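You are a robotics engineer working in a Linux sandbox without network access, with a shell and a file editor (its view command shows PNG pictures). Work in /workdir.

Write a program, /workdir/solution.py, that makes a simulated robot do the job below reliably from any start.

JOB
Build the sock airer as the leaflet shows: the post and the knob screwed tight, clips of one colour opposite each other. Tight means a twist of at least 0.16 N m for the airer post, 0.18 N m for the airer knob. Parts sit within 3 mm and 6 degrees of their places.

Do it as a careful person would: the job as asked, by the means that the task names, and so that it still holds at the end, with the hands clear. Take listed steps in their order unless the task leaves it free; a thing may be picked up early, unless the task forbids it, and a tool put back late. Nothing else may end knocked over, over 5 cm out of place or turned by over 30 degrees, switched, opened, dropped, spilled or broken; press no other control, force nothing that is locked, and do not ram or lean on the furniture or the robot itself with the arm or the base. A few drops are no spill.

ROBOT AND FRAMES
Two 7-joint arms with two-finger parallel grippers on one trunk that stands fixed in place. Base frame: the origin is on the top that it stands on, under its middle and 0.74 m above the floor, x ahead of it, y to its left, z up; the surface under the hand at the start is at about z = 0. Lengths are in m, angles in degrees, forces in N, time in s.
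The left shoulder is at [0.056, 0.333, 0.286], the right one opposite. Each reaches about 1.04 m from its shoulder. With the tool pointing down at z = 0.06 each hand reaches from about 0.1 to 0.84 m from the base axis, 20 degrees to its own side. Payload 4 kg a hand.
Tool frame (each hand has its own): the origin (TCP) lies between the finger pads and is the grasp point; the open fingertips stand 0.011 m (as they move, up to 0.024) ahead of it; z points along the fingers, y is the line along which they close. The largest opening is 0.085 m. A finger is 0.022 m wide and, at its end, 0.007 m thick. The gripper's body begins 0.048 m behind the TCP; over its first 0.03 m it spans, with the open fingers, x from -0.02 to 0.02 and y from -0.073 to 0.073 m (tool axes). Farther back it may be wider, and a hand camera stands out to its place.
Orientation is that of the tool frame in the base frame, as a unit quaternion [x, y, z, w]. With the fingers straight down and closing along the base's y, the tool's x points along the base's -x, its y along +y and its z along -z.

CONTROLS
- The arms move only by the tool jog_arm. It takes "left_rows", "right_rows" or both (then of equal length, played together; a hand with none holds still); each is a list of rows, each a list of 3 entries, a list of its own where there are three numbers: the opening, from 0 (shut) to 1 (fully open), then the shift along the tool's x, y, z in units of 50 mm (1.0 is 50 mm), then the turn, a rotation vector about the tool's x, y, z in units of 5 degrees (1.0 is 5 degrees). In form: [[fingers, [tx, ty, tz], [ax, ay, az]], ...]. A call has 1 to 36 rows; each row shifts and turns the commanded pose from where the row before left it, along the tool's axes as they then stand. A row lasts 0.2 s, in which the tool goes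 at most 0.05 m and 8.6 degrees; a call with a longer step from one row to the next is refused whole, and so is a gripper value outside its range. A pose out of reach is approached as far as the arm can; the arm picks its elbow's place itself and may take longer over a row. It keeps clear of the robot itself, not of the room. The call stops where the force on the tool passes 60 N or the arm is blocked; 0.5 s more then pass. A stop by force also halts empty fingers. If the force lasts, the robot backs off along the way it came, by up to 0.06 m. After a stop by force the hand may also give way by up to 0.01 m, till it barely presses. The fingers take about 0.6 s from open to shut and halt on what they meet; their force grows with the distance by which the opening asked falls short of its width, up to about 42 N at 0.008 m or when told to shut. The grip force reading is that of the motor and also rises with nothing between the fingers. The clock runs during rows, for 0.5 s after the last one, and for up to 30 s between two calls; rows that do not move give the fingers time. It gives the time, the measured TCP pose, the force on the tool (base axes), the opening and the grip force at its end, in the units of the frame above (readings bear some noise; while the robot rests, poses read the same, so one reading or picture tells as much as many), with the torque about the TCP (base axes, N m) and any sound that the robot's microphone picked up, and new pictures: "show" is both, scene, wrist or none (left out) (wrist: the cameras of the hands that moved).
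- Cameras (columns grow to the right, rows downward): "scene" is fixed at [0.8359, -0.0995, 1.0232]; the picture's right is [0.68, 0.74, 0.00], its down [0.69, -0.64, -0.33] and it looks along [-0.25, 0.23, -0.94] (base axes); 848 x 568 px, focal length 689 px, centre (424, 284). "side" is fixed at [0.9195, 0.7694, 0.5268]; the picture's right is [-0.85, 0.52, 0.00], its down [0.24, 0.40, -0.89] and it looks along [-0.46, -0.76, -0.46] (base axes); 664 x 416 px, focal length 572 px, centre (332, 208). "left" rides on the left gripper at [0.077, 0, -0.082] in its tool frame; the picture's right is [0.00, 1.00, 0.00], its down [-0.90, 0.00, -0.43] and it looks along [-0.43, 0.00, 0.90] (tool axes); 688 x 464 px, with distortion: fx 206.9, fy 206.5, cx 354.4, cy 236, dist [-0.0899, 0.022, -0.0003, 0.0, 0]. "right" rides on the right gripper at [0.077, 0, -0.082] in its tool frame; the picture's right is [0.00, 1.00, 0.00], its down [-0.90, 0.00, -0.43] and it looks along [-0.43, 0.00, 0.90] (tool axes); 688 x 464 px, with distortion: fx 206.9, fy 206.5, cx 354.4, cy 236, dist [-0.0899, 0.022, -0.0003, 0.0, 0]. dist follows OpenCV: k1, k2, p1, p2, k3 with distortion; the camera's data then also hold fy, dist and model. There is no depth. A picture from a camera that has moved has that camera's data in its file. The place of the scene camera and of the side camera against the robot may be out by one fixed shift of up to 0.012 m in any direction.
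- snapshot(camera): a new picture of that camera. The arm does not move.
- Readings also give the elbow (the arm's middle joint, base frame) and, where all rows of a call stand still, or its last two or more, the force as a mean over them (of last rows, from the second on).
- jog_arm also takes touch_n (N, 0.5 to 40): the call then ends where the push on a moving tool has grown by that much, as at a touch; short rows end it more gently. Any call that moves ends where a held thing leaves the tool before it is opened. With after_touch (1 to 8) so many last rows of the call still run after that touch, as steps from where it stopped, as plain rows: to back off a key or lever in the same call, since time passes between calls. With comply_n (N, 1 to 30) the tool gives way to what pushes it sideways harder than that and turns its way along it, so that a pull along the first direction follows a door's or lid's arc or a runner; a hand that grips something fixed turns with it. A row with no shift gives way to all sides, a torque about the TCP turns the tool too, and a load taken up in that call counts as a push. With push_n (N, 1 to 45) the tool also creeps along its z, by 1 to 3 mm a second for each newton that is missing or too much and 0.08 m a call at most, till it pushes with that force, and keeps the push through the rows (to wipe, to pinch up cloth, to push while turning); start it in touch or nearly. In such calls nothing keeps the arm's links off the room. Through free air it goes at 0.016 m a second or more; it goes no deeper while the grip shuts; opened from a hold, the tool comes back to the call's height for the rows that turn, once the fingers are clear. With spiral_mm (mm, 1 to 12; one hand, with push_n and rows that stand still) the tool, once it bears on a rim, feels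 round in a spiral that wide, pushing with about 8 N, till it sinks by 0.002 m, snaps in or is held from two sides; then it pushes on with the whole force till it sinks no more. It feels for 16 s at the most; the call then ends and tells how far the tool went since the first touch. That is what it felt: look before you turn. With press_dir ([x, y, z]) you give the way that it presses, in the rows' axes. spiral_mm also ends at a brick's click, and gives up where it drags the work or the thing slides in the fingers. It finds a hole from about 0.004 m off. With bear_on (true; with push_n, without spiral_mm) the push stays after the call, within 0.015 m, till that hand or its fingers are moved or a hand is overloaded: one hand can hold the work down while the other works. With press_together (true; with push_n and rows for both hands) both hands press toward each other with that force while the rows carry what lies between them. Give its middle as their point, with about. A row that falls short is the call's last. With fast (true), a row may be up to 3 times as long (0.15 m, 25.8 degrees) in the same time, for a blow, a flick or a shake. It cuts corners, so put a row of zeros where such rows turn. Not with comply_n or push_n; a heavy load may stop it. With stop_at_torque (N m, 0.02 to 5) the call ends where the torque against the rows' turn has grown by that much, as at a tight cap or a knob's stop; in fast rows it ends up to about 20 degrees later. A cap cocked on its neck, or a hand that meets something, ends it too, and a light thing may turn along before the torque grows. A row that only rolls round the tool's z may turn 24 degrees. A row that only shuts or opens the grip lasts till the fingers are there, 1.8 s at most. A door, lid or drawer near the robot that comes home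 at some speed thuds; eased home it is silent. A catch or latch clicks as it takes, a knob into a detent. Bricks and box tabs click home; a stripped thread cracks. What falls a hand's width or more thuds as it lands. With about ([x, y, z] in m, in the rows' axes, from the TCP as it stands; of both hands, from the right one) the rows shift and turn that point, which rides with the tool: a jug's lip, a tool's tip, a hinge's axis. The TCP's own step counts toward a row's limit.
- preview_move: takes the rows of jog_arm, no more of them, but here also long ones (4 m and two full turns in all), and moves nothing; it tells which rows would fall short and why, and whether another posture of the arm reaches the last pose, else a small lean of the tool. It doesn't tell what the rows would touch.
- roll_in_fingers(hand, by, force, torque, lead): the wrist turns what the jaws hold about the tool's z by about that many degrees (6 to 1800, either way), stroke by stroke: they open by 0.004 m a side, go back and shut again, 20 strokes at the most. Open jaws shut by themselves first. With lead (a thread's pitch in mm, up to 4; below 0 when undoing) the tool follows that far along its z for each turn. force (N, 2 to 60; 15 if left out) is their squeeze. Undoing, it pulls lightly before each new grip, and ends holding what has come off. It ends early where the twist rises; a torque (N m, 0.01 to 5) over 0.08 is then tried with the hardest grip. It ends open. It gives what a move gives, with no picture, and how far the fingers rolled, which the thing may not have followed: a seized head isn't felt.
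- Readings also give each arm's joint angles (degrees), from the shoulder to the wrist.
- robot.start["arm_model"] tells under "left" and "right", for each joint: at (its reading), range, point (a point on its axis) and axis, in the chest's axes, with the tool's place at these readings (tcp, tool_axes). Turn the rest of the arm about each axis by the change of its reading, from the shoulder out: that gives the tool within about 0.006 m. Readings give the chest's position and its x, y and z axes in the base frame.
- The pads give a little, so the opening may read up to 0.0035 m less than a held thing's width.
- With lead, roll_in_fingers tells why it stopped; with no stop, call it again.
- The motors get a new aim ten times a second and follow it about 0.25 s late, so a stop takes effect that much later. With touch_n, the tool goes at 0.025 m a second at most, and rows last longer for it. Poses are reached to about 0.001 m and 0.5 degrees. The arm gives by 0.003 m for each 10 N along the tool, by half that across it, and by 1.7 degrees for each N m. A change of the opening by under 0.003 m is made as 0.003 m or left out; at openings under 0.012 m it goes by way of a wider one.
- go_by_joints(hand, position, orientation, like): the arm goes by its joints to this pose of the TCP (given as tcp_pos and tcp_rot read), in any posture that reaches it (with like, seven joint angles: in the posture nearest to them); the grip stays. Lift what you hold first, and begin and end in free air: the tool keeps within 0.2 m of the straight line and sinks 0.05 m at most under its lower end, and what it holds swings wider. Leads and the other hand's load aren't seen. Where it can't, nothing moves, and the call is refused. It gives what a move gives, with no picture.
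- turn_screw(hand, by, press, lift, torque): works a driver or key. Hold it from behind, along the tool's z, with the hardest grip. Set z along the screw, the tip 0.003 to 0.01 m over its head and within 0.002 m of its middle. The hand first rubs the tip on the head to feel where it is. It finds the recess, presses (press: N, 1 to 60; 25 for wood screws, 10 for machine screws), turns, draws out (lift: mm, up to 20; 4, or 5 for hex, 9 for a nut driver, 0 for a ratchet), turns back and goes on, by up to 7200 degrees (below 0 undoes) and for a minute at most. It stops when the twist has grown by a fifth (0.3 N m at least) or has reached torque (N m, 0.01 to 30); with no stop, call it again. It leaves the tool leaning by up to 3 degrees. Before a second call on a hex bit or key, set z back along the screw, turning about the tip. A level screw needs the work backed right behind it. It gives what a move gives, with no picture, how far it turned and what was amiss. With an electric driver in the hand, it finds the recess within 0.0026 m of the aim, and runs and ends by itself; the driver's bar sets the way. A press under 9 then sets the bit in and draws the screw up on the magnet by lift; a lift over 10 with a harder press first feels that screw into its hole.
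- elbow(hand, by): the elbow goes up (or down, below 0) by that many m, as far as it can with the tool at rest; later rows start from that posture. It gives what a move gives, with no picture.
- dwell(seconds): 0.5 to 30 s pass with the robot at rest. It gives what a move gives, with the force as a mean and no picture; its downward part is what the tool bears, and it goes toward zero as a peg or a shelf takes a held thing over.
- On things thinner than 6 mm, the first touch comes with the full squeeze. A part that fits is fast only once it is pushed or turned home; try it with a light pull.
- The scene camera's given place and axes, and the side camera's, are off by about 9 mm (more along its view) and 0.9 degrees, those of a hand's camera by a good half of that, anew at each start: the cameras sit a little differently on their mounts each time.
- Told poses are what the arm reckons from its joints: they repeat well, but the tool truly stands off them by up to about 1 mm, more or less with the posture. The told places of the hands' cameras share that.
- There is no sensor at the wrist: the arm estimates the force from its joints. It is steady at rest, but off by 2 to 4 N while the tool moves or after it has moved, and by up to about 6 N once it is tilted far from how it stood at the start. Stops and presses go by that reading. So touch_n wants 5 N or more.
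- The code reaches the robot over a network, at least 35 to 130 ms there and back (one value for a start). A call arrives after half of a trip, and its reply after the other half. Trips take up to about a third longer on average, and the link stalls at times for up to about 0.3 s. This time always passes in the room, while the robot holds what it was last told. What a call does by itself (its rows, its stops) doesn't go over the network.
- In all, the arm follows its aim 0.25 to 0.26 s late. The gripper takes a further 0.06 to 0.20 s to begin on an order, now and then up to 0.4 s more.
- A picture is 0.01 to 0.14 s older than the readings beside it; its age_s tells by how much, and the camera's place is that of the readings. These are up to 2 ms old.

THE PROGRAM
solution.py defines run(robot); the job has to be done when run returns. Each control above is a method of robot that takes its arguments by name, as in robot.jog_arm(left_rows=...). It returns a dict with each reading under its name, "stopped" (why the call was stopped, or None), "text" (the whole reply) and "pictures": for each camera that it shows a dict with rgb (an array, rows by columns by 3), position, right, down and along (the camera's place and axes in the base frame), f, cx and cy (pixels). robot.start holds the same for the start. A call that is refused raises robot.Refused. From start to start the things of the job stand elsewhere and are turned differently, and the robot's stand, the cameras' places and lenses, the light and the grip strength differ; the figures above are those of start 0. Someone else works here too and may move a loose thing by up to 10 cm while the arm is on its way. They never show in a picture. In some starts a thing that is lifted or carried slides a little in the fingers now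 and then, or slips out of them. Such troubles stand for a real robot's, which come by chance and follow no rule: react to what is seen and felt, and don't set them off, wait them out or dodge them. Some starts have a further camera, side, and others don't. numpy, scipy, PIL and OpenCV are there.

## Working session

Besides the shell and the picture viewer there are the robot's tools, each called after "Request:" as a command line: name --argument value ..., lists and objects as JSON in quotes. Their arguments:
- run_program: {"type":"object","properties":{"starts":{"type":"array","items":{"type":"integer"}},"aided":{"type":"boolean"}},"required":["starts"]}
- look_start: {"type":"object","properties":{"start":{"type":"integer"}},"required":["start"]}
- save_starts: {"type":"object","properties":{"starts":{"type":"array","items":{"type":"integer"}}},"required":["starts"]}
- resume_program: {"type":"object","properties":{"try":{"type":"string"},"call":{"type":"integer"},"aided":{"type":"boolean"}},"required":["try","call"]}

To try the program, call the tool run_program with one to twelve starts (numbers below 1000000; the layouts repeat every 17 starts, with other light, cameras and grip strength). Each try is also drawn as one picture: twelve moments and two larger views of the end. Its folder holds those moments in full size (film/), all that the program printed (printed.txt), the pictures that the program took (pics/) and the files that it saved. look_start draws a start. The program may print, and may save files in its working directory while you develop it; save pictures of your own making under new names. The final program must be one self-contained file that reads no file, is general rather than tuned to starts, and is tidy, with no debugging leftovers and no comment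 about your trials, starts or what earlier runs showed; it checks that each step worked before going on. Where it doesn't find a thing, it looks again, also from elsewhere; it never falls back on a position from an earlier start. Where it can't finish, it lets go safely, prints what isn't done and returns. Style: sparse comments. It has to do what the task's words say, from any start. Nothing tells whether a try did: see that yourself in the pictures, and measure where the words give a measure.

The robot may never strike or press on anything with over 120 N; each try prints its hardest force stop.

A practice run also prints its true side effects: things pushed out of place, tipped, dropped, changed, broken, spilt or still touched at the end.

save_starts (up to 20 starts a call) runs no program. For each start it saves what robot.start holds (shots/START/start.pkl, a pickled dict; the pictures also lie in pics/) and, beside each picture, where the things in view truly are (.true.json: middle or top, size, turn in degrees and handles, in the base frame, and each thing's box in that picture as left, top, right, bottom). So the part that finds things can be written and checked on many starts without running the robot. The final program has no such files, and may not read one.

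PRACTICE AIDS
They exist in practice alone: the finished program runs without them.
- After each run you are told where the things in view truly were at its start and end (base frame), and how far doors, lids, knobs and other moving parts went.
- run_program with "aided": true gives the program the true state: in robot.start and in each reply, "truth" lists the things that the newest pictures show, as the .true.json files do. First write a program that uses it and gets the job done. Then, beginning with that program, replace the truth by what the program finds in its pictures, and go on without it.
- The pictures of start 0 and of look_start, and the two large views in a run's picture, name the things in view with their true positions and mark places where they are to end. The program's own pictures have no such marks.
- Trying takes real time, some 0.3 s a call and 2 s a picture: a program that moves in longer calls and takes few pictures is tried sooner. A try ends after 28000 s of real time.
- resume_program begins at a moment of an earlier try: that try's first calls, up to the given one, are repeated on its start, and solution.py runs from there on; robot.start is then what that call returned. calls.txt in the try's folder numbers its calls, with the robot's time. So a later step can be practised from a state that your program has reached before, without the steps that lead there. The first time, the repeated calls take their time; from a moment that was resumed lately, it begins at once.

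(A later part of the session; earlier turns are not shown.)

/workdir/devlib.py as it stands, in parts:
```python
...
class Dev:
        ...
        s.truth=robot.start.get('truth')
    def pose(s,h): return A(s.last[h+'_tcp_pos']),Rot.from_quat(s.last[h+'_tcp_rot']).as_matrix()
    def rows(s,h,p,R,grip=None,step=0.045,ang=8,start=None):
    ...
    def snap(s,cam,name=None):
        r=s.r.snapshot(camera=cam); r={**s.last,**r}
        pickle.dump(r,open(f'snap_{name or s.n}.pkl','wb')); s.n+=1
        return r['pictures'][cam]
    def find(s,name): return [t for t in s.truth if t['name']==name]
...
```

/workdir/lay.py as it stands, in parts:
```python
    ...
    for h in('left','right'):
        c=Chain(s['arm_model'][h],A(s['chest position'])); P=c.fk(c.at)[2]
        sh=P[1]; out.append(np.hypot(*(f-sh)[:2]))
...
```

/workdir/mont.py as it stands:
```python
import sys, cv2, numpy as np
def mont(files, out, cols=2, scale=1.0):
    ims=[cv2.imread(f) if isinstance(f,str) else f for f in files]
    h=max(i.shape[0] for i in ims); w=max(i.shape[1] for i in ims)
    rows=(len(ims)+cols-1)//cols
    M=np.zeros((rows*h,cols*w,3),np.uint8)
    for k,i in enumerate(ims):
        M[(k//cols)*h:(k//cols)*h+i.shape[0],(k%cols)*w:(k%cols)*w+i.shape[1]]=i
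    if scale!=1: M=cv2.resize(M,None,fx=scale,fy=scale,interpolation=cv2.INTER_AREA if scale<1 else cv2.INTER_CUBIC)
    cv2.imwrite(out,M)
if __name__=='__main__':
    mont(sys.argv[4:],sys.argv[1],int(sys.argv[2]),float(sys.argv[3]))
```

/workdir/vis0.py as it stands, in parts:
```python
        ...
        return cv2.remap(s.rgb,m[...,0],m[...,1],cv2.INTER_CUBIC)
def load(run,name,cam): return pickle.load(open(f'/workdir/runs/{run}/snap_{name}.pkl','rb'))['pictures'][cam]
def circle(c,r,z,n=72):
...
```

```bash
mkdir -p /workdir/src && cd /workdir && cat > src/a_core.py <<'E'
"""Builds the sock airer. Lengths are in mm, angles in degrees, poses are 4x4 matrices."""
import itertools

import cv2
import numpy as np
from scipy.optimize import least_squares
from scipy.spatial.transform import Rotation

inv = np.linalg.inv
norm = np.linalg.norm


class Trouble(Exception):
    """A step did not work out."""


# ---------------------------------------------------------------- geometry

def frame(at, axes=np.eye(3)):
    pose = np.eye(4)
    pose[:3, :3], pose[:3, 3] = axes, at
    return pose


def shift(x=0.0, y=0.0, z=0.0):
    return frame((x, y, z))


def twist(six):
    return frame(six[:3], Rotation.from_rotvec(np.radians(six[3:])).as_matrix())


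def untwist(pose):
    return np.r_[pose[:3, 3], np.degrees(Rotation.from_matrix(pose[:3, :3]).as_rotvec())]


def yaw(angle):
    return twist([0, 0, 0, 0, 0, angle])


def pitch(angle):
    return twist([0, 0, 0, 0, angle, 0])


def carry(pose, points):
    return np.asarray(points) @ pose[:3, :3].T + pose[:3, 3]


def bearing(vector):
    return np.degrees(np.arctan2(vector[1], vector[0]))


def wrap(angle, period=360):
    return (angle + period / 2) % period - period / 2


def tilt(pose):
    return np.degrees(np.arccos(np.clip(pose[2, 2], -1, 1)))


def pointing(at, heading, lean=0.0):
    """Tool pose with the fingers down; the camera trails the heading and a lean raises it."""
    return frame(at) @ yaw(heading) @ pitch(180 + lean)


# ---------------------------------------------------------------- shapes

class Shape:
    """The edges and the bulk of a thing, in its own frame."""

    def __init__(self):
        self.fixed, self.lathes, self.boxes = [np.zeros((0, 6))], [], []

    def line(self, start, end, step=2.0):
        start, run = np.array(start, float), np.subtract(end, start)
        count = max(2, int(norm(run) / step))
        along = np.linspace(1.5, norm(run) - 1.5, count)[:, None] / norm(run)
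        self.fixed.append(np.c_[start + along * run, np.tile(run / norm(run), (count, 1))])
        return self

    def loop(self, corners):
        for start, end in zip(corners, corners[1:] + corners[:1]):
            self.line(start, end)
        return self

    def square(self, x, y, z, half):
        return self.loop([(x + a * half, y + b * half, z) for a, b in ((1, 1), (-1, 1), (-1, -1), (1, -1))])

    @staticmethod
    def circle(radius, z, x=0.0):
        turn = np.linspace(0, 2 * np.pi, int(np.clip(4 * radius, 20, 140)), endpoint=False)
        c, s = np.cos(turn), np.sin(turn)
        return np.c_[x + radius * c, radius * s, z + 0 * c, -s, c, 0 * c]

    def ring(self, radius, z, x=0.0):
        self.fixed.append(self.circle(radius, z, x))
        return self

    def lathe(self, *profile, x=0.0):
        """A round body, given as (radius, z) from the bottom up; its outline counts as edges."""
        self.lathes.append((np.array(profile, float), x))
        return self

    def box(self, low, high):
        self.boxes.append((np.array(low, float), np.array(high, float)))
        return self

    def outline(self, eye):
        for profile, x in self.lathes:
            off = eye[:2] - (x, 0)
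            closed = np.r_[[(0, profile[0, 1])], profile, [(0, profile[-1, 1])]]
            steps = np.diff(closed, axis=0)
            for (radius, z), before, after in zip(profile, steps, steps[1:]):
                rim = self.circle(radius, z, x)
                outward = np.c_[rim[:, 4], -rim[:, 3]] @ off - radius
                facing = [dz * outward - dr * (eye[2] - z) > 0 for dr, dz in (before, after)]
                yield rim[facing[0] != facing[1]]
                if after[1] > 3.5:
                    slope = after[0] / after[1]
                    rise = np.arange(1.5, after[1] - 1, 2.0)
                    r = radius + slope * rise
                    cosine = (r + slope * (eye[2] - z - rise)) / max(norm(off), 1e-6)
                    r, rise, cosine = (v[np.abs(cosine) < 0.98] for v in (r, rise, cosine))
                    for side in (-1, 1):
                        turn = np.arctan2(off[1], off[0]) + side * np.arccos(cosine)
                        c, s = np.cos(turn), np.sin(turn)
                        yield np.c_[x + r * c, r * s, z + rise, slope * c, slope * s, 1 + 0 * c]

    def edges(self, eye):
        """Points and directions of the edges, as far as the eye's place decides on them."""
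        rows = np.concatenate(self.fixed + list(self.outline(eye)))
        return rows[:, :3], rows[:, 3:]

    def contains(self, points, skin=0.25):
        inside = np.zeros(points.shape[:-1], bool)
        for low, high in self.boxes:
            inside |= ((points > low + skin) & (points < high - skin)).all(-1)
        for profile, x in self.lathes:
            limit = np.minimum(*(np.interp(points[..., 2] + dz, profile[:, 1], profile[:, 0], 0, 0)
                                 for dz in (-skin, skin)))
            inside |= np.hypot(points[..., 0] - x, points[..., 1]) < limit - skin
        return inside


def finger_reach(gap):
    """How far the fingertips stand ahead of the TCP."""
    return np.sqrt(57.15 ** 2 - (gap / 2 - 5.6) ** 2) - 32.8


def gripper_shape(gap):
    shape, tip, half = Shape(), finger_reach(gap), gap / 2
    for low, high in ((half - 0.5, half + 9), (-half - 9, -half + 0.5)):
        shape.box((-12, low, -60), (12, high, tip + 0.5))
    for low, high in ((half + 6, half + 17), (-half - 17, -half - 6)):
        shape.box((-10, low, -60), (10, high, tip - 15))
    for low, high in ((half + 1, half + 40), (-half - 40, -half - 1)):
        shape.box((-20, low, -60), (20, high, tip - 42))
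    return shape.box((-22, -75, -130), (22, 75, -47))


# ---------------------------------------------------------------- seeing

TABLE_COLOUR = np.array([100, 120, 108], np.float32)
COLOURS = {  # hue, saturation and value, once the table is balanced to TABLE_COLOUR
    'teal': ((168, 0.33, 25), (196, 1, 999)),
    'yellow': ((46, 0.42, 80), (68, 1, 999)),
    'wood': ((28, 0.30, 70), (46, 0.70, 999)),
    'orange': ((12, 0.42, 70), (44, 1, 999)),
    'blue': ((203, 0.38, 80), (232, 1, 999)),
    'white': ((0, 0, 158), (360, 0.2, 999)),
    'grey': ((172, 0.06, 35), (250, 0.45, 150)),
}
AREA = np.array([(300, -640), (720, 640)])
CELL = 1.5


class View:
    """One picture of a hand camera."""

    def __init__(self, picture, tool, gap, mount):
        axes = np.array([picture['right'], picture['down'], picture['along']]).T
        self.told = frame(1000 * np.array(picture['position']), Rotation.from_matrix(axes).as_matrix())
        self.pose = self.told @ twist(mount)
        self.tool, self.gripper = tool, gripper_shape(gap)
        self.focal = np.array([picture['f'], picture.get('fy', picture['f'])])
        self.centre = np.array([picture['cx'], picture['cy']])
        self.lens = np.array(picture.get('dist', np.zeros(5)), float)
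        self.rgb = picture['rgb'].astype(np.float32)
        top = self.plan(0)[30:220:2, ::2].reshape(-1, 3)
        green = top[(top[:, 1] > top[:, 0]) & (top[:, 1] > 1.01 * top[:, 2]) & (top[:, 1] > 45)]
        if len(green) > 200:
            self.rgb *= TABLE_COLOUR / np.median(green, axis=0)
        smooth = cv2.GaussianBlur(self.rgb, (0, 0), 0.6)
        self.dv, self.du = np.gradient(smooth, axis=(0, 1))
        uu, vv, uv = ((a * b).mean(2) for a, b in ((self.du, self.du), (self.dv, self.dv), (self.du, self.dv)))
        size = np.sqrt(uu + vv) + 1e-3
        self.grain = cv2.GaussianBlur(np.dstack([uu - vv, 2 * uv]) / (size * (size + 7))[..., None], (0, 0), 0.7)

    def pixels(self, points):
        seen = (np.asarray(points) - self.pose[:3, 3]) @ self.pose[:3, :3]
        flat = np.clip(seen[..., :2] / np.maximum(seen[..., 2:], 1.0), -9, 9)
        x, y = flat[..., 0], flat[..., 1]
        k1, k2, p1, p2, k3 = self.lens
        r = x * x + y * y
        gain = 1 + r * (k1 + r * (k2 + r * k3))
        bent = [x * gain + 2 * p1 * x * y + p2 * (r + 2 * x * x), y * gain + p1 * (r + 2 * y * y) + 2 * p2 * x * y]
        return np.stack(bent, -1) * self.focal + self.centre

    def sample(self, image, pixels):
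        pixels = np.clip(pixels, -9, 9999).astype(np.float32)
        return cv2.remap(image, pixels[..., 0], pixels[..., 1], cv2.INTER_CUBIC)

    def plan(self, z):
        """The work area at height z, as seen from above."""
        x, y = np.meshgrid(*(np.arange(low, high, CELL) for low, high in AREA.T), indexing='ij')
        return self.sample(self.rgb, self.pixels(np.dstack([x, y, z + 0 * x])))

    @staticmethod
    def coloured(rgb, colour):
        low, high = COLOURS[colour]
        return cv2.inRange(cv2.cvtColor(np.maximum(rgb, 0), cv2.COLOR_RGB2HSV), low, high)

    def blobs(self, colour, z, least, most):
        """Outlines of the patches of this colour and size (mm2) at height z, largest first."""
        mask = self.coloured(cv2.GaussianBlur(self.plan(z), (0, 0), 0.8), colour)
        mask = cv2.morphologyEx(mask, cv2.MORPH_OPEN, np.ones((2, 2), np.uint8))
        found = cv2.findContours(mask, cv2.RETR_EXTERNAL, cv2.CHAIN_APPROX_NONE)[0]
        found = [c for c in found if least < cv2.contourArea(c) * CELL ** 2 < most]
        return [AREA[0] + CELL * (c[:, 0, ::-1] - 0.5) for c in sorted(found, key=cv2.contourArea, reverse=True)]

    def visible(self, points, things):
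        eye = self.pose[:3, 3]
        ray = eye - points
        length = norm(ray, axis=1)[:, None]
        way = np.minimum(np.r_[0.7, 1.4, 2.2, 3:20:1.3, 20:300:3.0] / length, 1)
        path = points[:, None] + way[..., None] * ray[:, None]
        pixels = self.pixels(points)
        clear = ((pixels > 6) & (pixels < np.array(self.rgb.shape[1::-1]) - 7)).all(1)
        for shape, pose in [(self.gripper, self.tool), *things]:
            clear &= ~shape.contains(carry(inv(pose), path)).any(1)
        return clear

    def edges(self, shape, pose, among):
        """The visible edge points of a shape and their normals in the picture."""
        points, along = shape.edges(carry(inv(pose), self.pose[:3, 3]))
        points, along = carry(pose, points), along @ pose[:3, :3].T
        keep = self.visible(points, [(shape, pose), *among])
        points, along = points[keep], along[keep]
        normal = (self.pixels(points + 0.1 * along) - self.pixels(points))[:, ::-1] * (1, -1)
        return points, normal / (norm(normal, axis=1)[:, None] + 1e-9)

    def trace(self, points, normal, reach):
        """Where the picture's edges lie near these points, their weight, and their bright side."""
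        offsets = np.arange(-reach - 1.5, reach + 1.6, 0.25)
        base = self.pixels(points)
        slope = 0
        for aside in (-0.8, 0, 0.8):
            line = (base + aside * normal[:, ::-1] * (1, -1))[:, None] + offsets[:, None] * normal[:, None]
            slope += (self.sample(self.du, line) * normal[:, :1, None]
                      + self.sample(self.dv, line) * normal[:, 1:, None]) / 3
        size = np.sqrt((slope ** 2).mean(2))
        peaks = (size >= np.roll(size, 1, 1)) & (size >= np.roll(size, -1, 1)) & (np.abs(offsets) <= reach)
        merit = size * peaks * np.exp(-(offsets / reach) ** 2)
        best, rows = merit.argmax(1), np.arange(len(points))
        height = size[rows, best] * (merit.max(1) > 0)
        crest = np.maximum(size - 0.7 * height[:, None], 0) * (np.abs(offsets - offsets[best, None]) < 1.3) + 1e-9
        found = base + ((crest @ offsets) / crest.sum(1))[:, None] * normal
        return found, np.where(height > 2, height / (height + 6), 0), np.sign(slope[rows, best].sum(1))


def oblong(outline):
    """Middle, heading of the long side, length and width of the box round an outline."""
    middle, sides, angle = cv2.minAreaRect(outline.astype(np.float32))
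    return np.array(middle), angle + 90 * (sides[0] < sides[1]), max(sides), min(sides)


def search(shape, pose, views, span, about, among=()):
    """The pose within +-span, along and round the axes of about, whose edges the views show best."""
    seen = []
    for view in views:
        points, normal = view.edges(shape, pose, among)
        every = 1 + len(points) // 130
        points, (u, v) = points[::every], normal[::every].T
        if len(points):
            seen.append((view, carry(inv(about), points), np.c_[u * u - v * v, 2 * u * v]))
    if not seen or not np.any(span):
        return pose
    sweep = np.zeros(6)
    for (view, local, _), axis in itertools.product(seen, np.flatnonzero(span)):
        moved = view.pixels(carry(about @ twist(np.eye(6)[axis]), local)) - view.pixels(carry(about, local))
        sweep[axis] = max(sweep[axis], np.median(norm(moved, axis=1)) * span[axis])
    stride = 1.4
    while np.prod(2 * np.ceil(sweep / stride) + 1) > 20000:
        stride *= 1.1
    counts = np.ceil(sweep / stride).astype(int)
    grid = np.array(list(itertools.product(*(np.linspace(-s, s, 2 * n + 1) for s, n in zip(span, counts)))))
    turns = Rotation.from_rotvec(np.radians(grid[:, 3:])).as_matrix()
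    score = -0.02 * ((grid / np.maximum(span, 1e-9)) ** 2).sum(1)
    for view, local, weights in seen:
        for start in range(0, len(grid), 2000):
            part = slice(start, start + 2000)
            moved = local @ turns[part].transpose(0, 2, 1) + grid[part, None, :3]
            grain = view.sample(view.grain, view.pixels(carry(about, moved)))
            score[part] += (grain * weights).sum((1, 2)) / sum(len(s[1]) for s in seen)
    return about @ twist(grid[score.argmax()]) @ inv(about) @ pose


def fit(shape, pose, views, sigma, span=np.zeros(6), about=None, among=(), mount=None):
    """Fits a shape's edges to the views; gives its pose and the share of the edges that are there.

    sigma is how far the pose may be off along and round the axes of about (the shape's own if left out).
    With mount, the camera's error on its mount is fitted as well, in place.
    """
    about = pose if about is None else about
    sigma, origin = np.array(sigma, float), inv(about) @ pose
    free = np.flatnonzero(sigma)
    six = untwist(inv(about) @ search(shape, pose, views, np.array(span, float), about, among) @ inv(origin))
    state = np.r_[six[free], 0, [] if mount is None else mount]
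    spread = np.r_[sigma[free], 0.3, [] if mount is None else [6, 6, 6, 1, 1, 1]]

    def unpack(state):
        six[free] = state[:len(free)]
        if mount is not None:
            mount[:] = state[-6:]
            for view in views:
                view.pose = view.told @ twist(mount)
        return about @ twist(six) @ origin

    def misses(state):
        pose = unpack(state)
        return np.concatenate([((view.pixels(carry(pose, local)) - found) * normal).sum(1) - state[len(free)] * side
                               for view, local, normal, found, side in traced])

    for reach in (3.5, 2.5, 1.5, 1.25):
        pose, traced, weights = unpack(state), [], []
        for view in views:
            points, normal = view.edges(shape, pose, among)
            if len(points):
                found, weight, side = view.trace(points, normal, reach)
                traced.append((view, carry(inv(pose), points), normal, found, side))
                weights.append(weight)
        if sum(map(len, weights)) < 12:
            return pose, 0.0
        weights = np.concatenate(weights)

        def cost(state):
            miss = misses(state)
            return np.r_[weights * miss / np.sqrt(1 + (5 * miss / reach) ** 2) / 0.4, state / spread]

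        state = least_squares(cost, state, max_nfev=12, ftol=1e-4).x
    return unpack(state), float(np.mean((weights > 0) & (np.abs(misses(state)) < 0.7)))
E
cat > src/b_parts.py <<'E'


# ---------------------------------------------------------------- the parts, z up from their bottom

FLOOR, RACK = 4, 74
STUD_TOP, BOSS, COLLAR, SPINDLE_TOP, POST_TOP = 42, 28, 118, 156, 172
SOCKET, EYE = 18, 85

FOOT = Shape().lathe((62, 0), (64, 2), (64, 10), (62, 14), (15, 16), (15, BOSS), (4.8, BOSS), (4.8, STUD_TOP))
FOOT.ring(15, BOSS)
POST = Shape().lathe((10.5, 0), (11, 0.5), (11, 68), (14.8, 68), (14.8, 90), (6, 90), (6, 127), (5, 128),
                     (3.8, 128), (3.8, 144)).ring(11, 18)
HUB = Shape().box((-28, -28, 0), (28, 28, 20)).square(0, 0, 20, 28).square(0, 0, 20, 6.3)
for corner in ((1, 0), (0, 1), (-1, 0), (0, -1)):
    HUB.square(SOCKET * corner[0], SOCKET * corner[1], 20, 5.3)
DISC = Shape().lathe((27, 0), (27, 9), (26, 10)).ring(6.35, 10)
KNOB = Shape().lathe((14.5, 0), (14.5, 17), (15, 17), (15, 22), (13, 24)).ring(13, 24)
CLIP = Shape().lathe((13, 66), (13, 76), (11.5, 78)).ring(11.5, 78)
ARM = Shape().box((-6, -6.5, 18), (74, 6.5, 28)).box((-5, -5, 0), (5, 5, 18)).lathe((14, 18), (14, 28), x=EYE)
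ARM.ring(9.5, 28, EYE).line((-6, -6.5, 28), (-6, 6.5, 28)).line((-5, -5, 0), (-5, 5, 0))
for side in (-1, 1):
    ARM.line((-6, 6.5 * side, 28), (72, 6.5 * side, 28)).line((-5, 5 * side, 0), (-5, 5 * side, 18))
E
cat > dv.py <<'E'
import sys,pickle,glob,json,time
exec(open('/workdir/src/a_core.py').read()); exec(open('/workdir/src/b_parts.py').read())
from mont import mont
np.set_printoptions(precision=2,suppress=True,linewidth=200)
def snap(run,name,cam,mount=np.zeros(6)):
    r=pickle.load(open(f'/workdir/runs/{run}/snap_{name}.pkl','rb'))
    tool=frame(1000*np.array(r[cam+'_tcp_pos']),Rotation.from_quat(r[cam+'_tcp_rot']).as_matrix())
    return View(r['pictures'][cam],tool,1000*r[cam+'_width'],mount)
def overlay(v,items,size=440,pad=12,among=()):
    P=np.concatenate([v.pixels(v.edges(s,p,among)[0]) for s,p in items]+[np.zeros((0,2))])
    if not len(P): P=np.array([[0,0],[680,460.]])
    c=(P.min(0)+P.max(0))/2; h=(P.max(0)-P.min(0)).max()/2+pad; k=size/(2*h)
    M=np.array([[k,0,size/2-k*c[0]],[0,k,size/2-k*c[1]]])
    im=np.clip(cv2.warpAffine(v.rgb,M,(size,size),flags=cv2.INTER_CUBIC),0,255).astype(np.uint8)[:,:,::-1].copy()
    for p in P@M[:,:2].T+M[:,2]: cv2.circle(im,(int(p[0]*16),int(p[1]*16)),16,(0,0,255),-1,cv2.LINE_AA,4)
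    return im
E
cat > /tmp/t1.py <<'E'
import sys; sys.path.insert(0,'/workdir')
from dv import *
m=np.zeros(6)
V=[snap('006_start0',f'hubR{k}','right') for k in range(7)]
t=time.time()
p=shift(474,-193,4)@yaw(-112)
for v in V:
    q,s=fit(HUB,p,[v],[9,9,0,0,0,9],[10,10,0,0,0,6]); print(untwist(q),s,time.time()-t)
F=np.load('fix0_right.npy'); m=np.r_[F[:3]*1000,np.degrees(F[3:])]; print(m)
p,s=fit(HUB,p,V,[9,9,1,0,0,9],mount=m); print(untwist(p),s,m,time.time()-t)
np.save('m0_right.npy',m)
ims=[]
for v in V:
    q,s=fit(HUB,p,[v],[9,9,9,5,5,9]); print(untwist(q),s)
W=[snap('006_start0',n,'right',m) for n in('post0','post1','knob0','knob1','disc0')]
k,s=fit(KNOB,shift(584,-275,4),W[:4],[5,5,0,0,0,0],[4,4,0,0,0,0]); print(untwist(k),s)
d,s=fit(DISC,shift(584,-175,4),W,[5,5,0,0,0,0],[4,4,0,0,0,0]); print(untwist(d),s)
po=shift(521,-313,19)@yaw(191)@pitch(87)@shift(0,0,-72)
po,s=fit(POST,po,W,[5,5,2,0,2,5],[4,4,0,0,0,4],about=shift(521,-313,19)@yaw(191)); print(untwist(po),tilt(po),s)
fv=[snap('006_start0','foot0','left',np.zeros(6)),snap('005_start0','footside','right',m),snap('005_start0','clipside','right',m),V[0]]
f,s=fit(FOOT,shift(487,71,0),fv[1:3],[5,5,1,0,0,0],[8,8,0,0,0,0]); print(untwist(f),s)
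mont([overlay(W[0],[(KNOB,k)]),overlay(W[2],[(KNOB,k)]),overlay(W[4],[(DISC,d)]),overlay(W[0],[(POST,po)]),overlay(fv[1],[(FOOT,f)]),overlay(fv[2],[(FOOT,f)])],'view/a.png',3)
E
python3 /tmp/t1.py
```

```text
[ 471.07 -189.79    4.     -0.     -0.   -111.76] 0.7222222222222222 0.07248830795288086
[ 472.53 -190.16    4.     -0.     -0.   -111.71] 0.2962962962962963 0.17149996757507324
[ 472.14 -189.94    4.     -0.     -0.   -111.83] 0.3194444444444444 0.2611367702484131
[ 476.95 -190.05    4.     -0.     -0.   -111.68] 0.30092592592592593 0.3467421531677246
[ 478.82 -194.07    4.     -0.     -0.   -111.81] 0.3055555555555556 0.4254567623138428
[ 475.2  -196.78    4.     -0.     -0.   -111.68] 0.2962962962962963 0.5128238201141357
[ 479.25 -194.09    4.     -0.     -0.   -111.74] 0.48148148148148145 0.5912516117095947
[-1.92 -0.22  7.45 -0.56 -0.41 -0.2 ]
[ 474.86 -193.21    4.29   -0.     -0.   -111.47] 0.9953703703703703 [-1.95 -0.18  7.83 -0.53 -0.36 -0.35] 0.972020149230957
[ 474.86 -193.21    4.29   -0.     -0.   -111.47] 1.0
[ 474.86 -193.21    4.29   -0.     -0.   -111.47] 1.0
[ 474.86 -193.21    4.29   -0.     -0.   -111.47] 1.0
[ 474.86 -193.21    4.29   -0.     -0.   -111.47] 1.0
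[ 474.86 -193.21    4.29   -0.     -0.   -111.47] 0.9907407407407407
[ 474.86 -193.21    4.29   -0.     -0.   -111.47] 0.9861111111111112
[ 474.86 -193.21    4.29   -0.     -0.   -111.47] 1.0
[ 584.98 -275.32    4.      0.      0.      0.  ] 0.48392554991539766
[ 584.53 -175.32    4.      0.      0.      0.  ] 0.7267175572519083
[ 592.16 -299.09   17.34  118.46   11.69 -123.95] 87.40708777236398 0.6672582076308784Traceback (most recent call last):
  File "/tmp/t1.py", line 20, in <module>
    fv=[snap('006_start0','foot0','left',np.zeros(6)),snap('005_start0','footside','right',m),snap('005_start0','clipside','right',m),V[0]]
        ~~~~^^^^^^^^^^^^^^^^^^^^^^^^^^^^^^^^^^^^^^^^^
  File "/workdir/dv.py", line 8, in snap
    return View(r['pictures'][cam],tool,1000*r[cam+'_width'],mount)
                ~~~~~~~~~~~~~^^^^^
KeyError: 'left'
```

View /workdir/view/a.png

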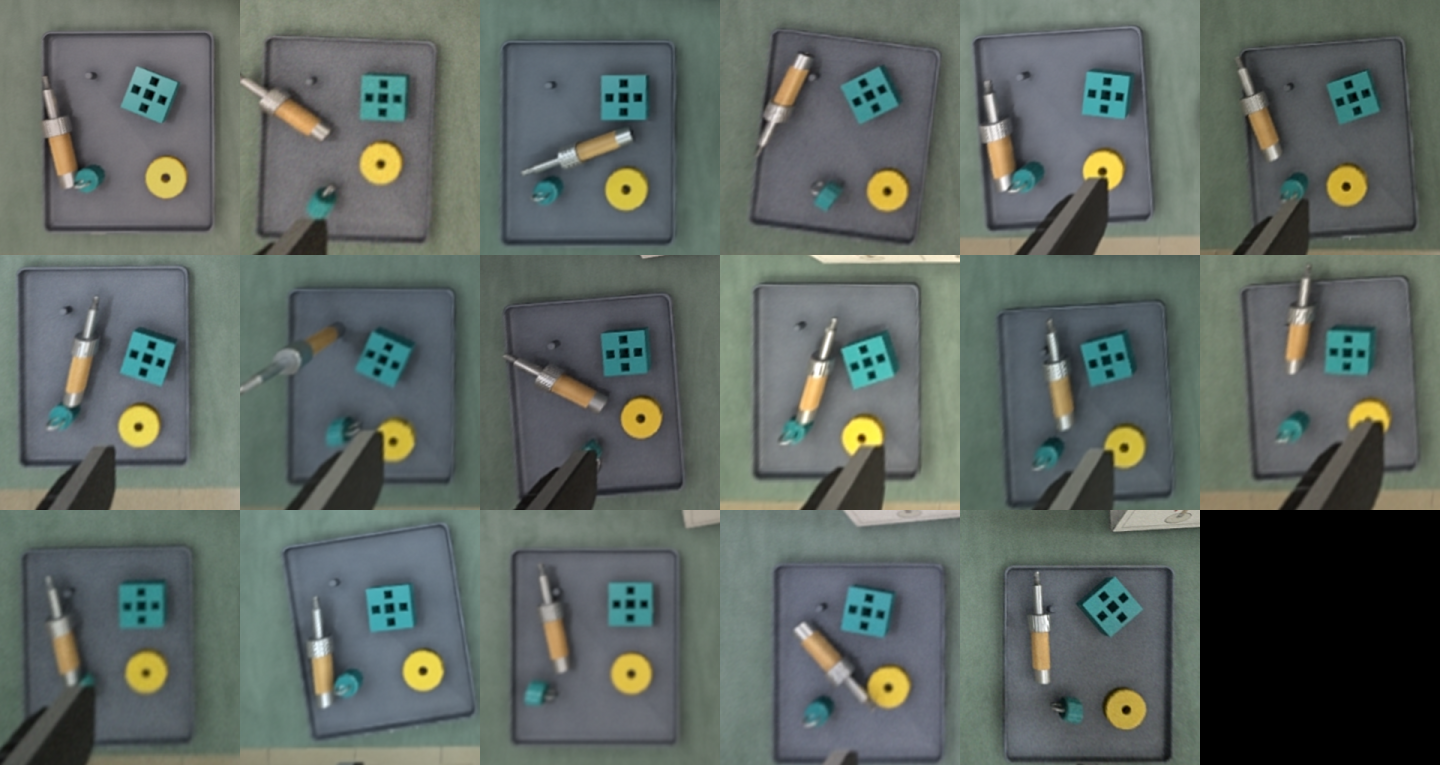

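```bash
cd /workdir && python3 - <<'E'
s=open('src/a_core.py').read()
old=s[s.index("        weights = np.concatenate(weights)\n"):s.index("    return unpack(state), float(")]
new='''        weights, miss = np.concatenate(weights), misses(state)
        slopes = np.array([(misses(state + 0.01 * unit) - miss) / 0.01 for unit in np.eye(len(state))])
        step = np.zeros(len(state))
        for _ in range(8):
            trust = (weights / 0.4) ** 2 / (1 + (4 * (miss + step @ slopes) / reach) ** 2) ** 1.5
            step = -np.linalg.solve((slopes * trust) @ slopes.T + np.diag(spread ** -2),
                                    slopes @ (trust * miss) + state / spread ** 2)
        state = state + step
'''
s=s.replace(old,new).replace("from scipy.optimize import least_squares\n","")
open('src/a_core.py','w').write(s)
E
sed -i "s/snap('006_start0','foot0','left',np.zeros(6))/None/" /tmp/t1.py; python3 /tmp/t1.py
```

```text
[ 471.23 -189.77    4.     -0.     -0.   -111.75] 0.8287037037037037 0.050071001052856445
[ 472.52 -190.16    4.     -0.     -0.   -111.71] 0.2962962962962963 0.13870930671691895
[ 471.8  -188.99    4.     -0.     -0.   -111.77] 0.4212962962962963 0.21315789222717285
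[ 476.94 -190.04    4.     -0.     -0.   -111.67] 0.30092592592592593 0.29234910011291504
[ 478.81 -194.08    4.     -0.     -0.   -111.81] 0.3101851851851852 0.36558103561401367
[ 475.2  -196.79    4.     -0.     -0.   -111.67] 0.2962962962962963 0.44492125511169434
[ 479.95 -193.63    4.     -0.     -0.   -111.78] 0.5879629629629629 0.5088436603546143
[-1.92 -0.22  7.45 -0.56 -0.41 -0.2 ]
[ 474.84 -193.2     4.32   -0.     -0.   -111.52] 0.9973544973544973 [-1.96 -0.2   7.77 -0.54 -0.37 -0.28] 0.7890667915344238
[ 474.88 -193.07    4.1     0.16    0.82 -111.47] 1.0
[ 474.64 -193.19    4.38   -0.23    0.28 -111.52] 1.0
[ 474.43 -193.11    4.72   -0.11    0.37 -111.46] 1.0
[ 474.69 -193.17    4.57   -0.38    0.27 -111.56] 1.0
[ 474.67 -193.38    4.48   -0.96    0.26 -111.51] 0.9861111111111112
[ 474.79 -193.08    4.15    0.3    -0.42 -111.51] 1.0
[ 475.03 -193.55    3.76    0.11   -1.06 -111.44] 1.0
[ 584.9  -275.17    4.      0.      0.      0.  ] 0.5050847457627119
[ 584.65 -175.24    4.      0.      0.      0.  ] 0.7694656488549618
[ 592.11 -299.13   17.47  118.78   11.67 -123.72] 87.66183972740927 0.6728723404255319
[486.69  72.44   0.13   0.     0.     0.  ] 0.5686695278969958
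```

View /workdir/view/a.png

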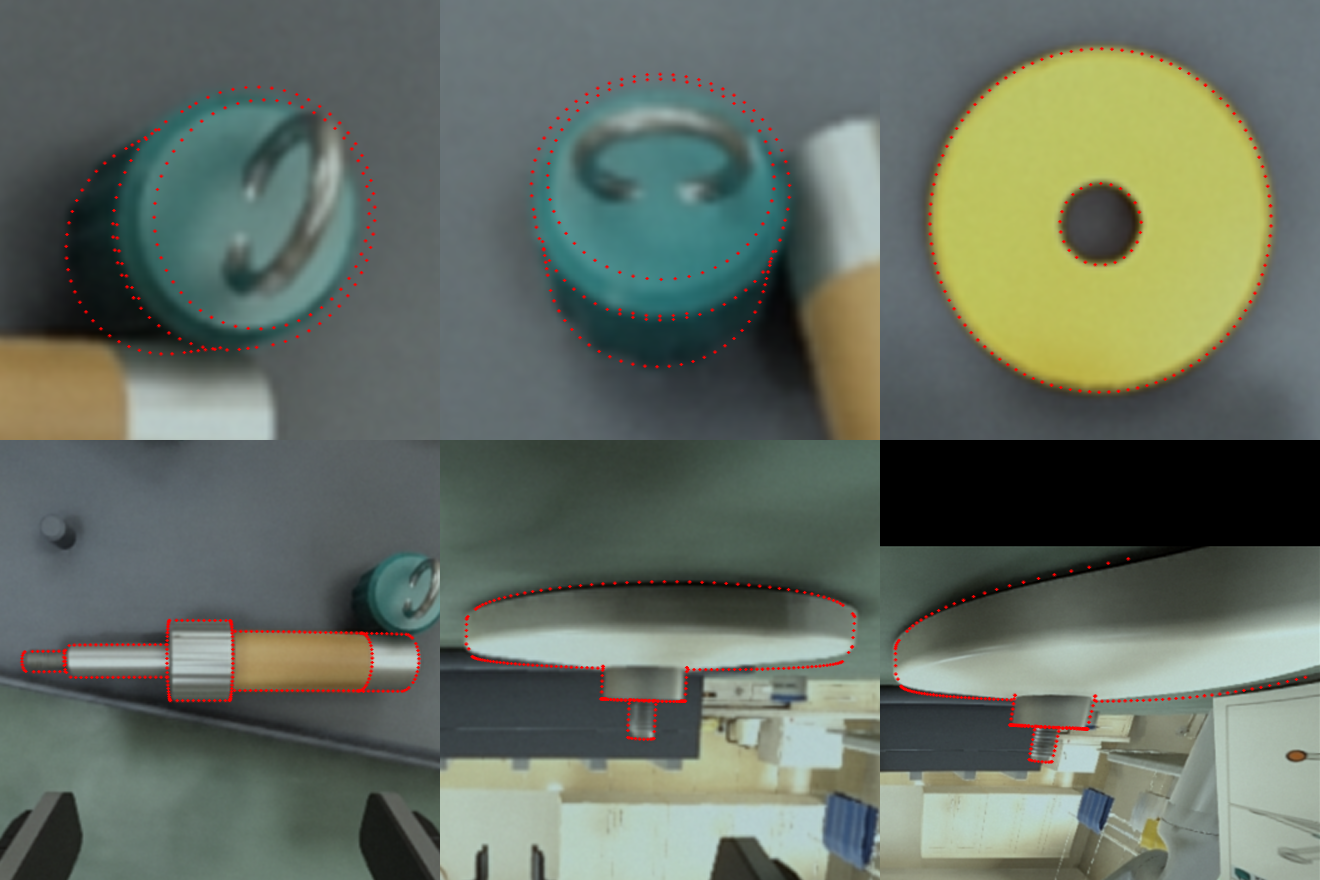

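```bash
cd /workdir && cat >> dv.py <<'E'
def merit(shape,pose,V,among=()):
    t=n=0
    for v in V:
        P,N=v.edges(shape,pose,among)
        if not len(P): continue
        f,w,_=v.trace(P,N,1.5); m=((v.pixels(P)-f)*N).sum(1); t+=(w*np.exp(-(m/.5)**2)).sum(); n+=len(P)
    return t/n
def tune(make,x,items,sigma,steps=(1,.5,.25,.12)):
    x=np.array(x,float); items=[list(i) for i in items]
    def f(x):
        s=make(*x); return np.mean([merit(s,fit(s,p,V,sigma)[0] if refit else p,V) for p,V in items])
    for st in steps:
        for rep in range(2):
            for i in items: i[0]=fit(make(*x),i[0],i[1],sigma)[0]
            refit=False; b=f(x)
            for k in range(len(x)):
                for d in(st,-st):
                    for _ in range(3):
                        y=x.copy(); y[k]+=d; c=f(y)
                        if c>b: x,b=y,c
                        else: break
        print(st,x,round(b,3))
    return x,[i[0] for i in items]
E
cat > /tmp/t1.py <<'E'
import sys; sys.path.insert(0,'/workdir')
from dv import *
m=np.load('m0_right.npy')
V=[snap('006_start0',f'hubR{k}','right',m) for k in range(7)]
W=[snap('006_start0',n,'right',m) for n in('post0','post1','knob0','knob1','disc0')]
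mk=lambda r0,z1,r1,z2,r2,z3:Shape().lathe((r0,0),(r0,z1),(r1,z1),(r1,z2),(r2,z3)).ring(r2,z3)
x,(k,)=tune(mk,[14,16,15,20,13,22],[(shift(584.9,-275.2,4.2),W)],[2,2,0,0,0,0]); K=mk(*x)
md=lambda r0,z1,r1,z2,r2:Shape().lathe((r0,0),(r0,z1),(r1,z2)).ring(r2,z2)
x,(d,)=tune(md,[27,9,26,10,6.35],[(shift(584.6,-175.2,4.2),W+V[1:4])],[2,2,0,0,0,0],(.25,.12)); D=md(*x)
fv=[snap('005_start0','footside','right',m),snap('005_start0','clipside','right',m)]
mf=lambda r0,z0,r1,z1,r2,z2,z3,r3,z4,r4,z5:Shape().lathe((r0,0),(r1,z0),(r1,z1),(r2,z2),(r3,z3),(r3,z4),(r4,z4),(r4,z5)).ring(r3,z4)
x,(f,g)=tune(mf,[63,1,64,12,61,14,16,14,28,4,42],[(shift(486.7,72.4,0),fv),(shift(487,72,0),[V[0],V[2],V[6]])],[2,2,0.3,0,0,0]); F=mf(*x); print(f[:3,3],g[:3,3])
po=shift(521,-313,19)@yaw(191)@pitch(87)@shift(0,0,-72)
po,s=fit(POST,po,W,[5,5,2,0,2,5],[4,4,0,0,0,4],about=shift(521,-313,19)@yaw(191))
mp=lambda r0,z0,z1,r1,z2,r2,z3,r3,z4:Shape().lathe((r0-.5,0),(r0,.5),(r0,z1),(r1,z1),(r1,z2),(r2,z2),(r2,z3-1),(r2-1,z3),(r3,z3),(r3,z4)).ring(r0,z0)
x,(po,)=tune(mp,[11,18,68,14.8,90,6,128,3.8,144],[(po,W)],[1,1,1,1,1,0],(.5,.25,.12)); print(tilt(po),carry(po,[[0,0,0],[0,0,79]]))
mont([overlay(W[0],[(K,k)]),overlay(W[2],[(K,k)]),overlay(W[3],[(K,k)]),overlay(V[0],[(F,g)]),overlay(fv[0],[(F,f)]),overlay(fv[1],[(F,f)])],'view/a.png',3)
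E
python3 /tmp/t1.py
```

```text
1 [15. 18. 15. 19. 13. 20.] 0.305
0.5 [15.  18.5 15.  19.  13.  20.5] 0.321
0.25 [15.   18.5  15.   18.75 13.   20.75] 0.324
0.12 [14.88 18.38 15.   18.87 13.12 20.99] 0.328
0.25 [26.75  8.75 26.   10.25  6.1 ] 0.404
0.12 [26.75  8.75 26.   10.25  6.22] 0.406
1 [59.  1. 64. 10. 61. 14. 16. 14. 28.  4. 42.] 0.297
0.5 [59.5  1.  64.  10.5 61.  14.  15.5 13.5 27.5  4.5 41.5] 0.313
0.25 [59.25  1.5  64.   10.25 60.75 14.   15.75 13.5  27.    4.5  41.  ] 0.311
0.12 [58.77  1.74 63.88 10.25 60.15 13.76 15.63 13.62 26.52  4.74 40.28] 0.349
[487.83  68.79   1.28] [486.49  72.09   0.28]
0.5 [ 11.   18.   68.   14.8  89.    6.  126.5   3.3 144. ] 0.382
0.25 [ 11.    18.    68.25  14.8   88.25   6.   126.5    3.55 143.5 ] 0.414
0.12 [ 11.    18.12  68.25  14.8   88.25   6.   126.5    3.55 143.62] 0.414
87.3971103522239 [[ 592.15 -299.16   17.33]
 [ 514.73 -314.46   20.91]]
```

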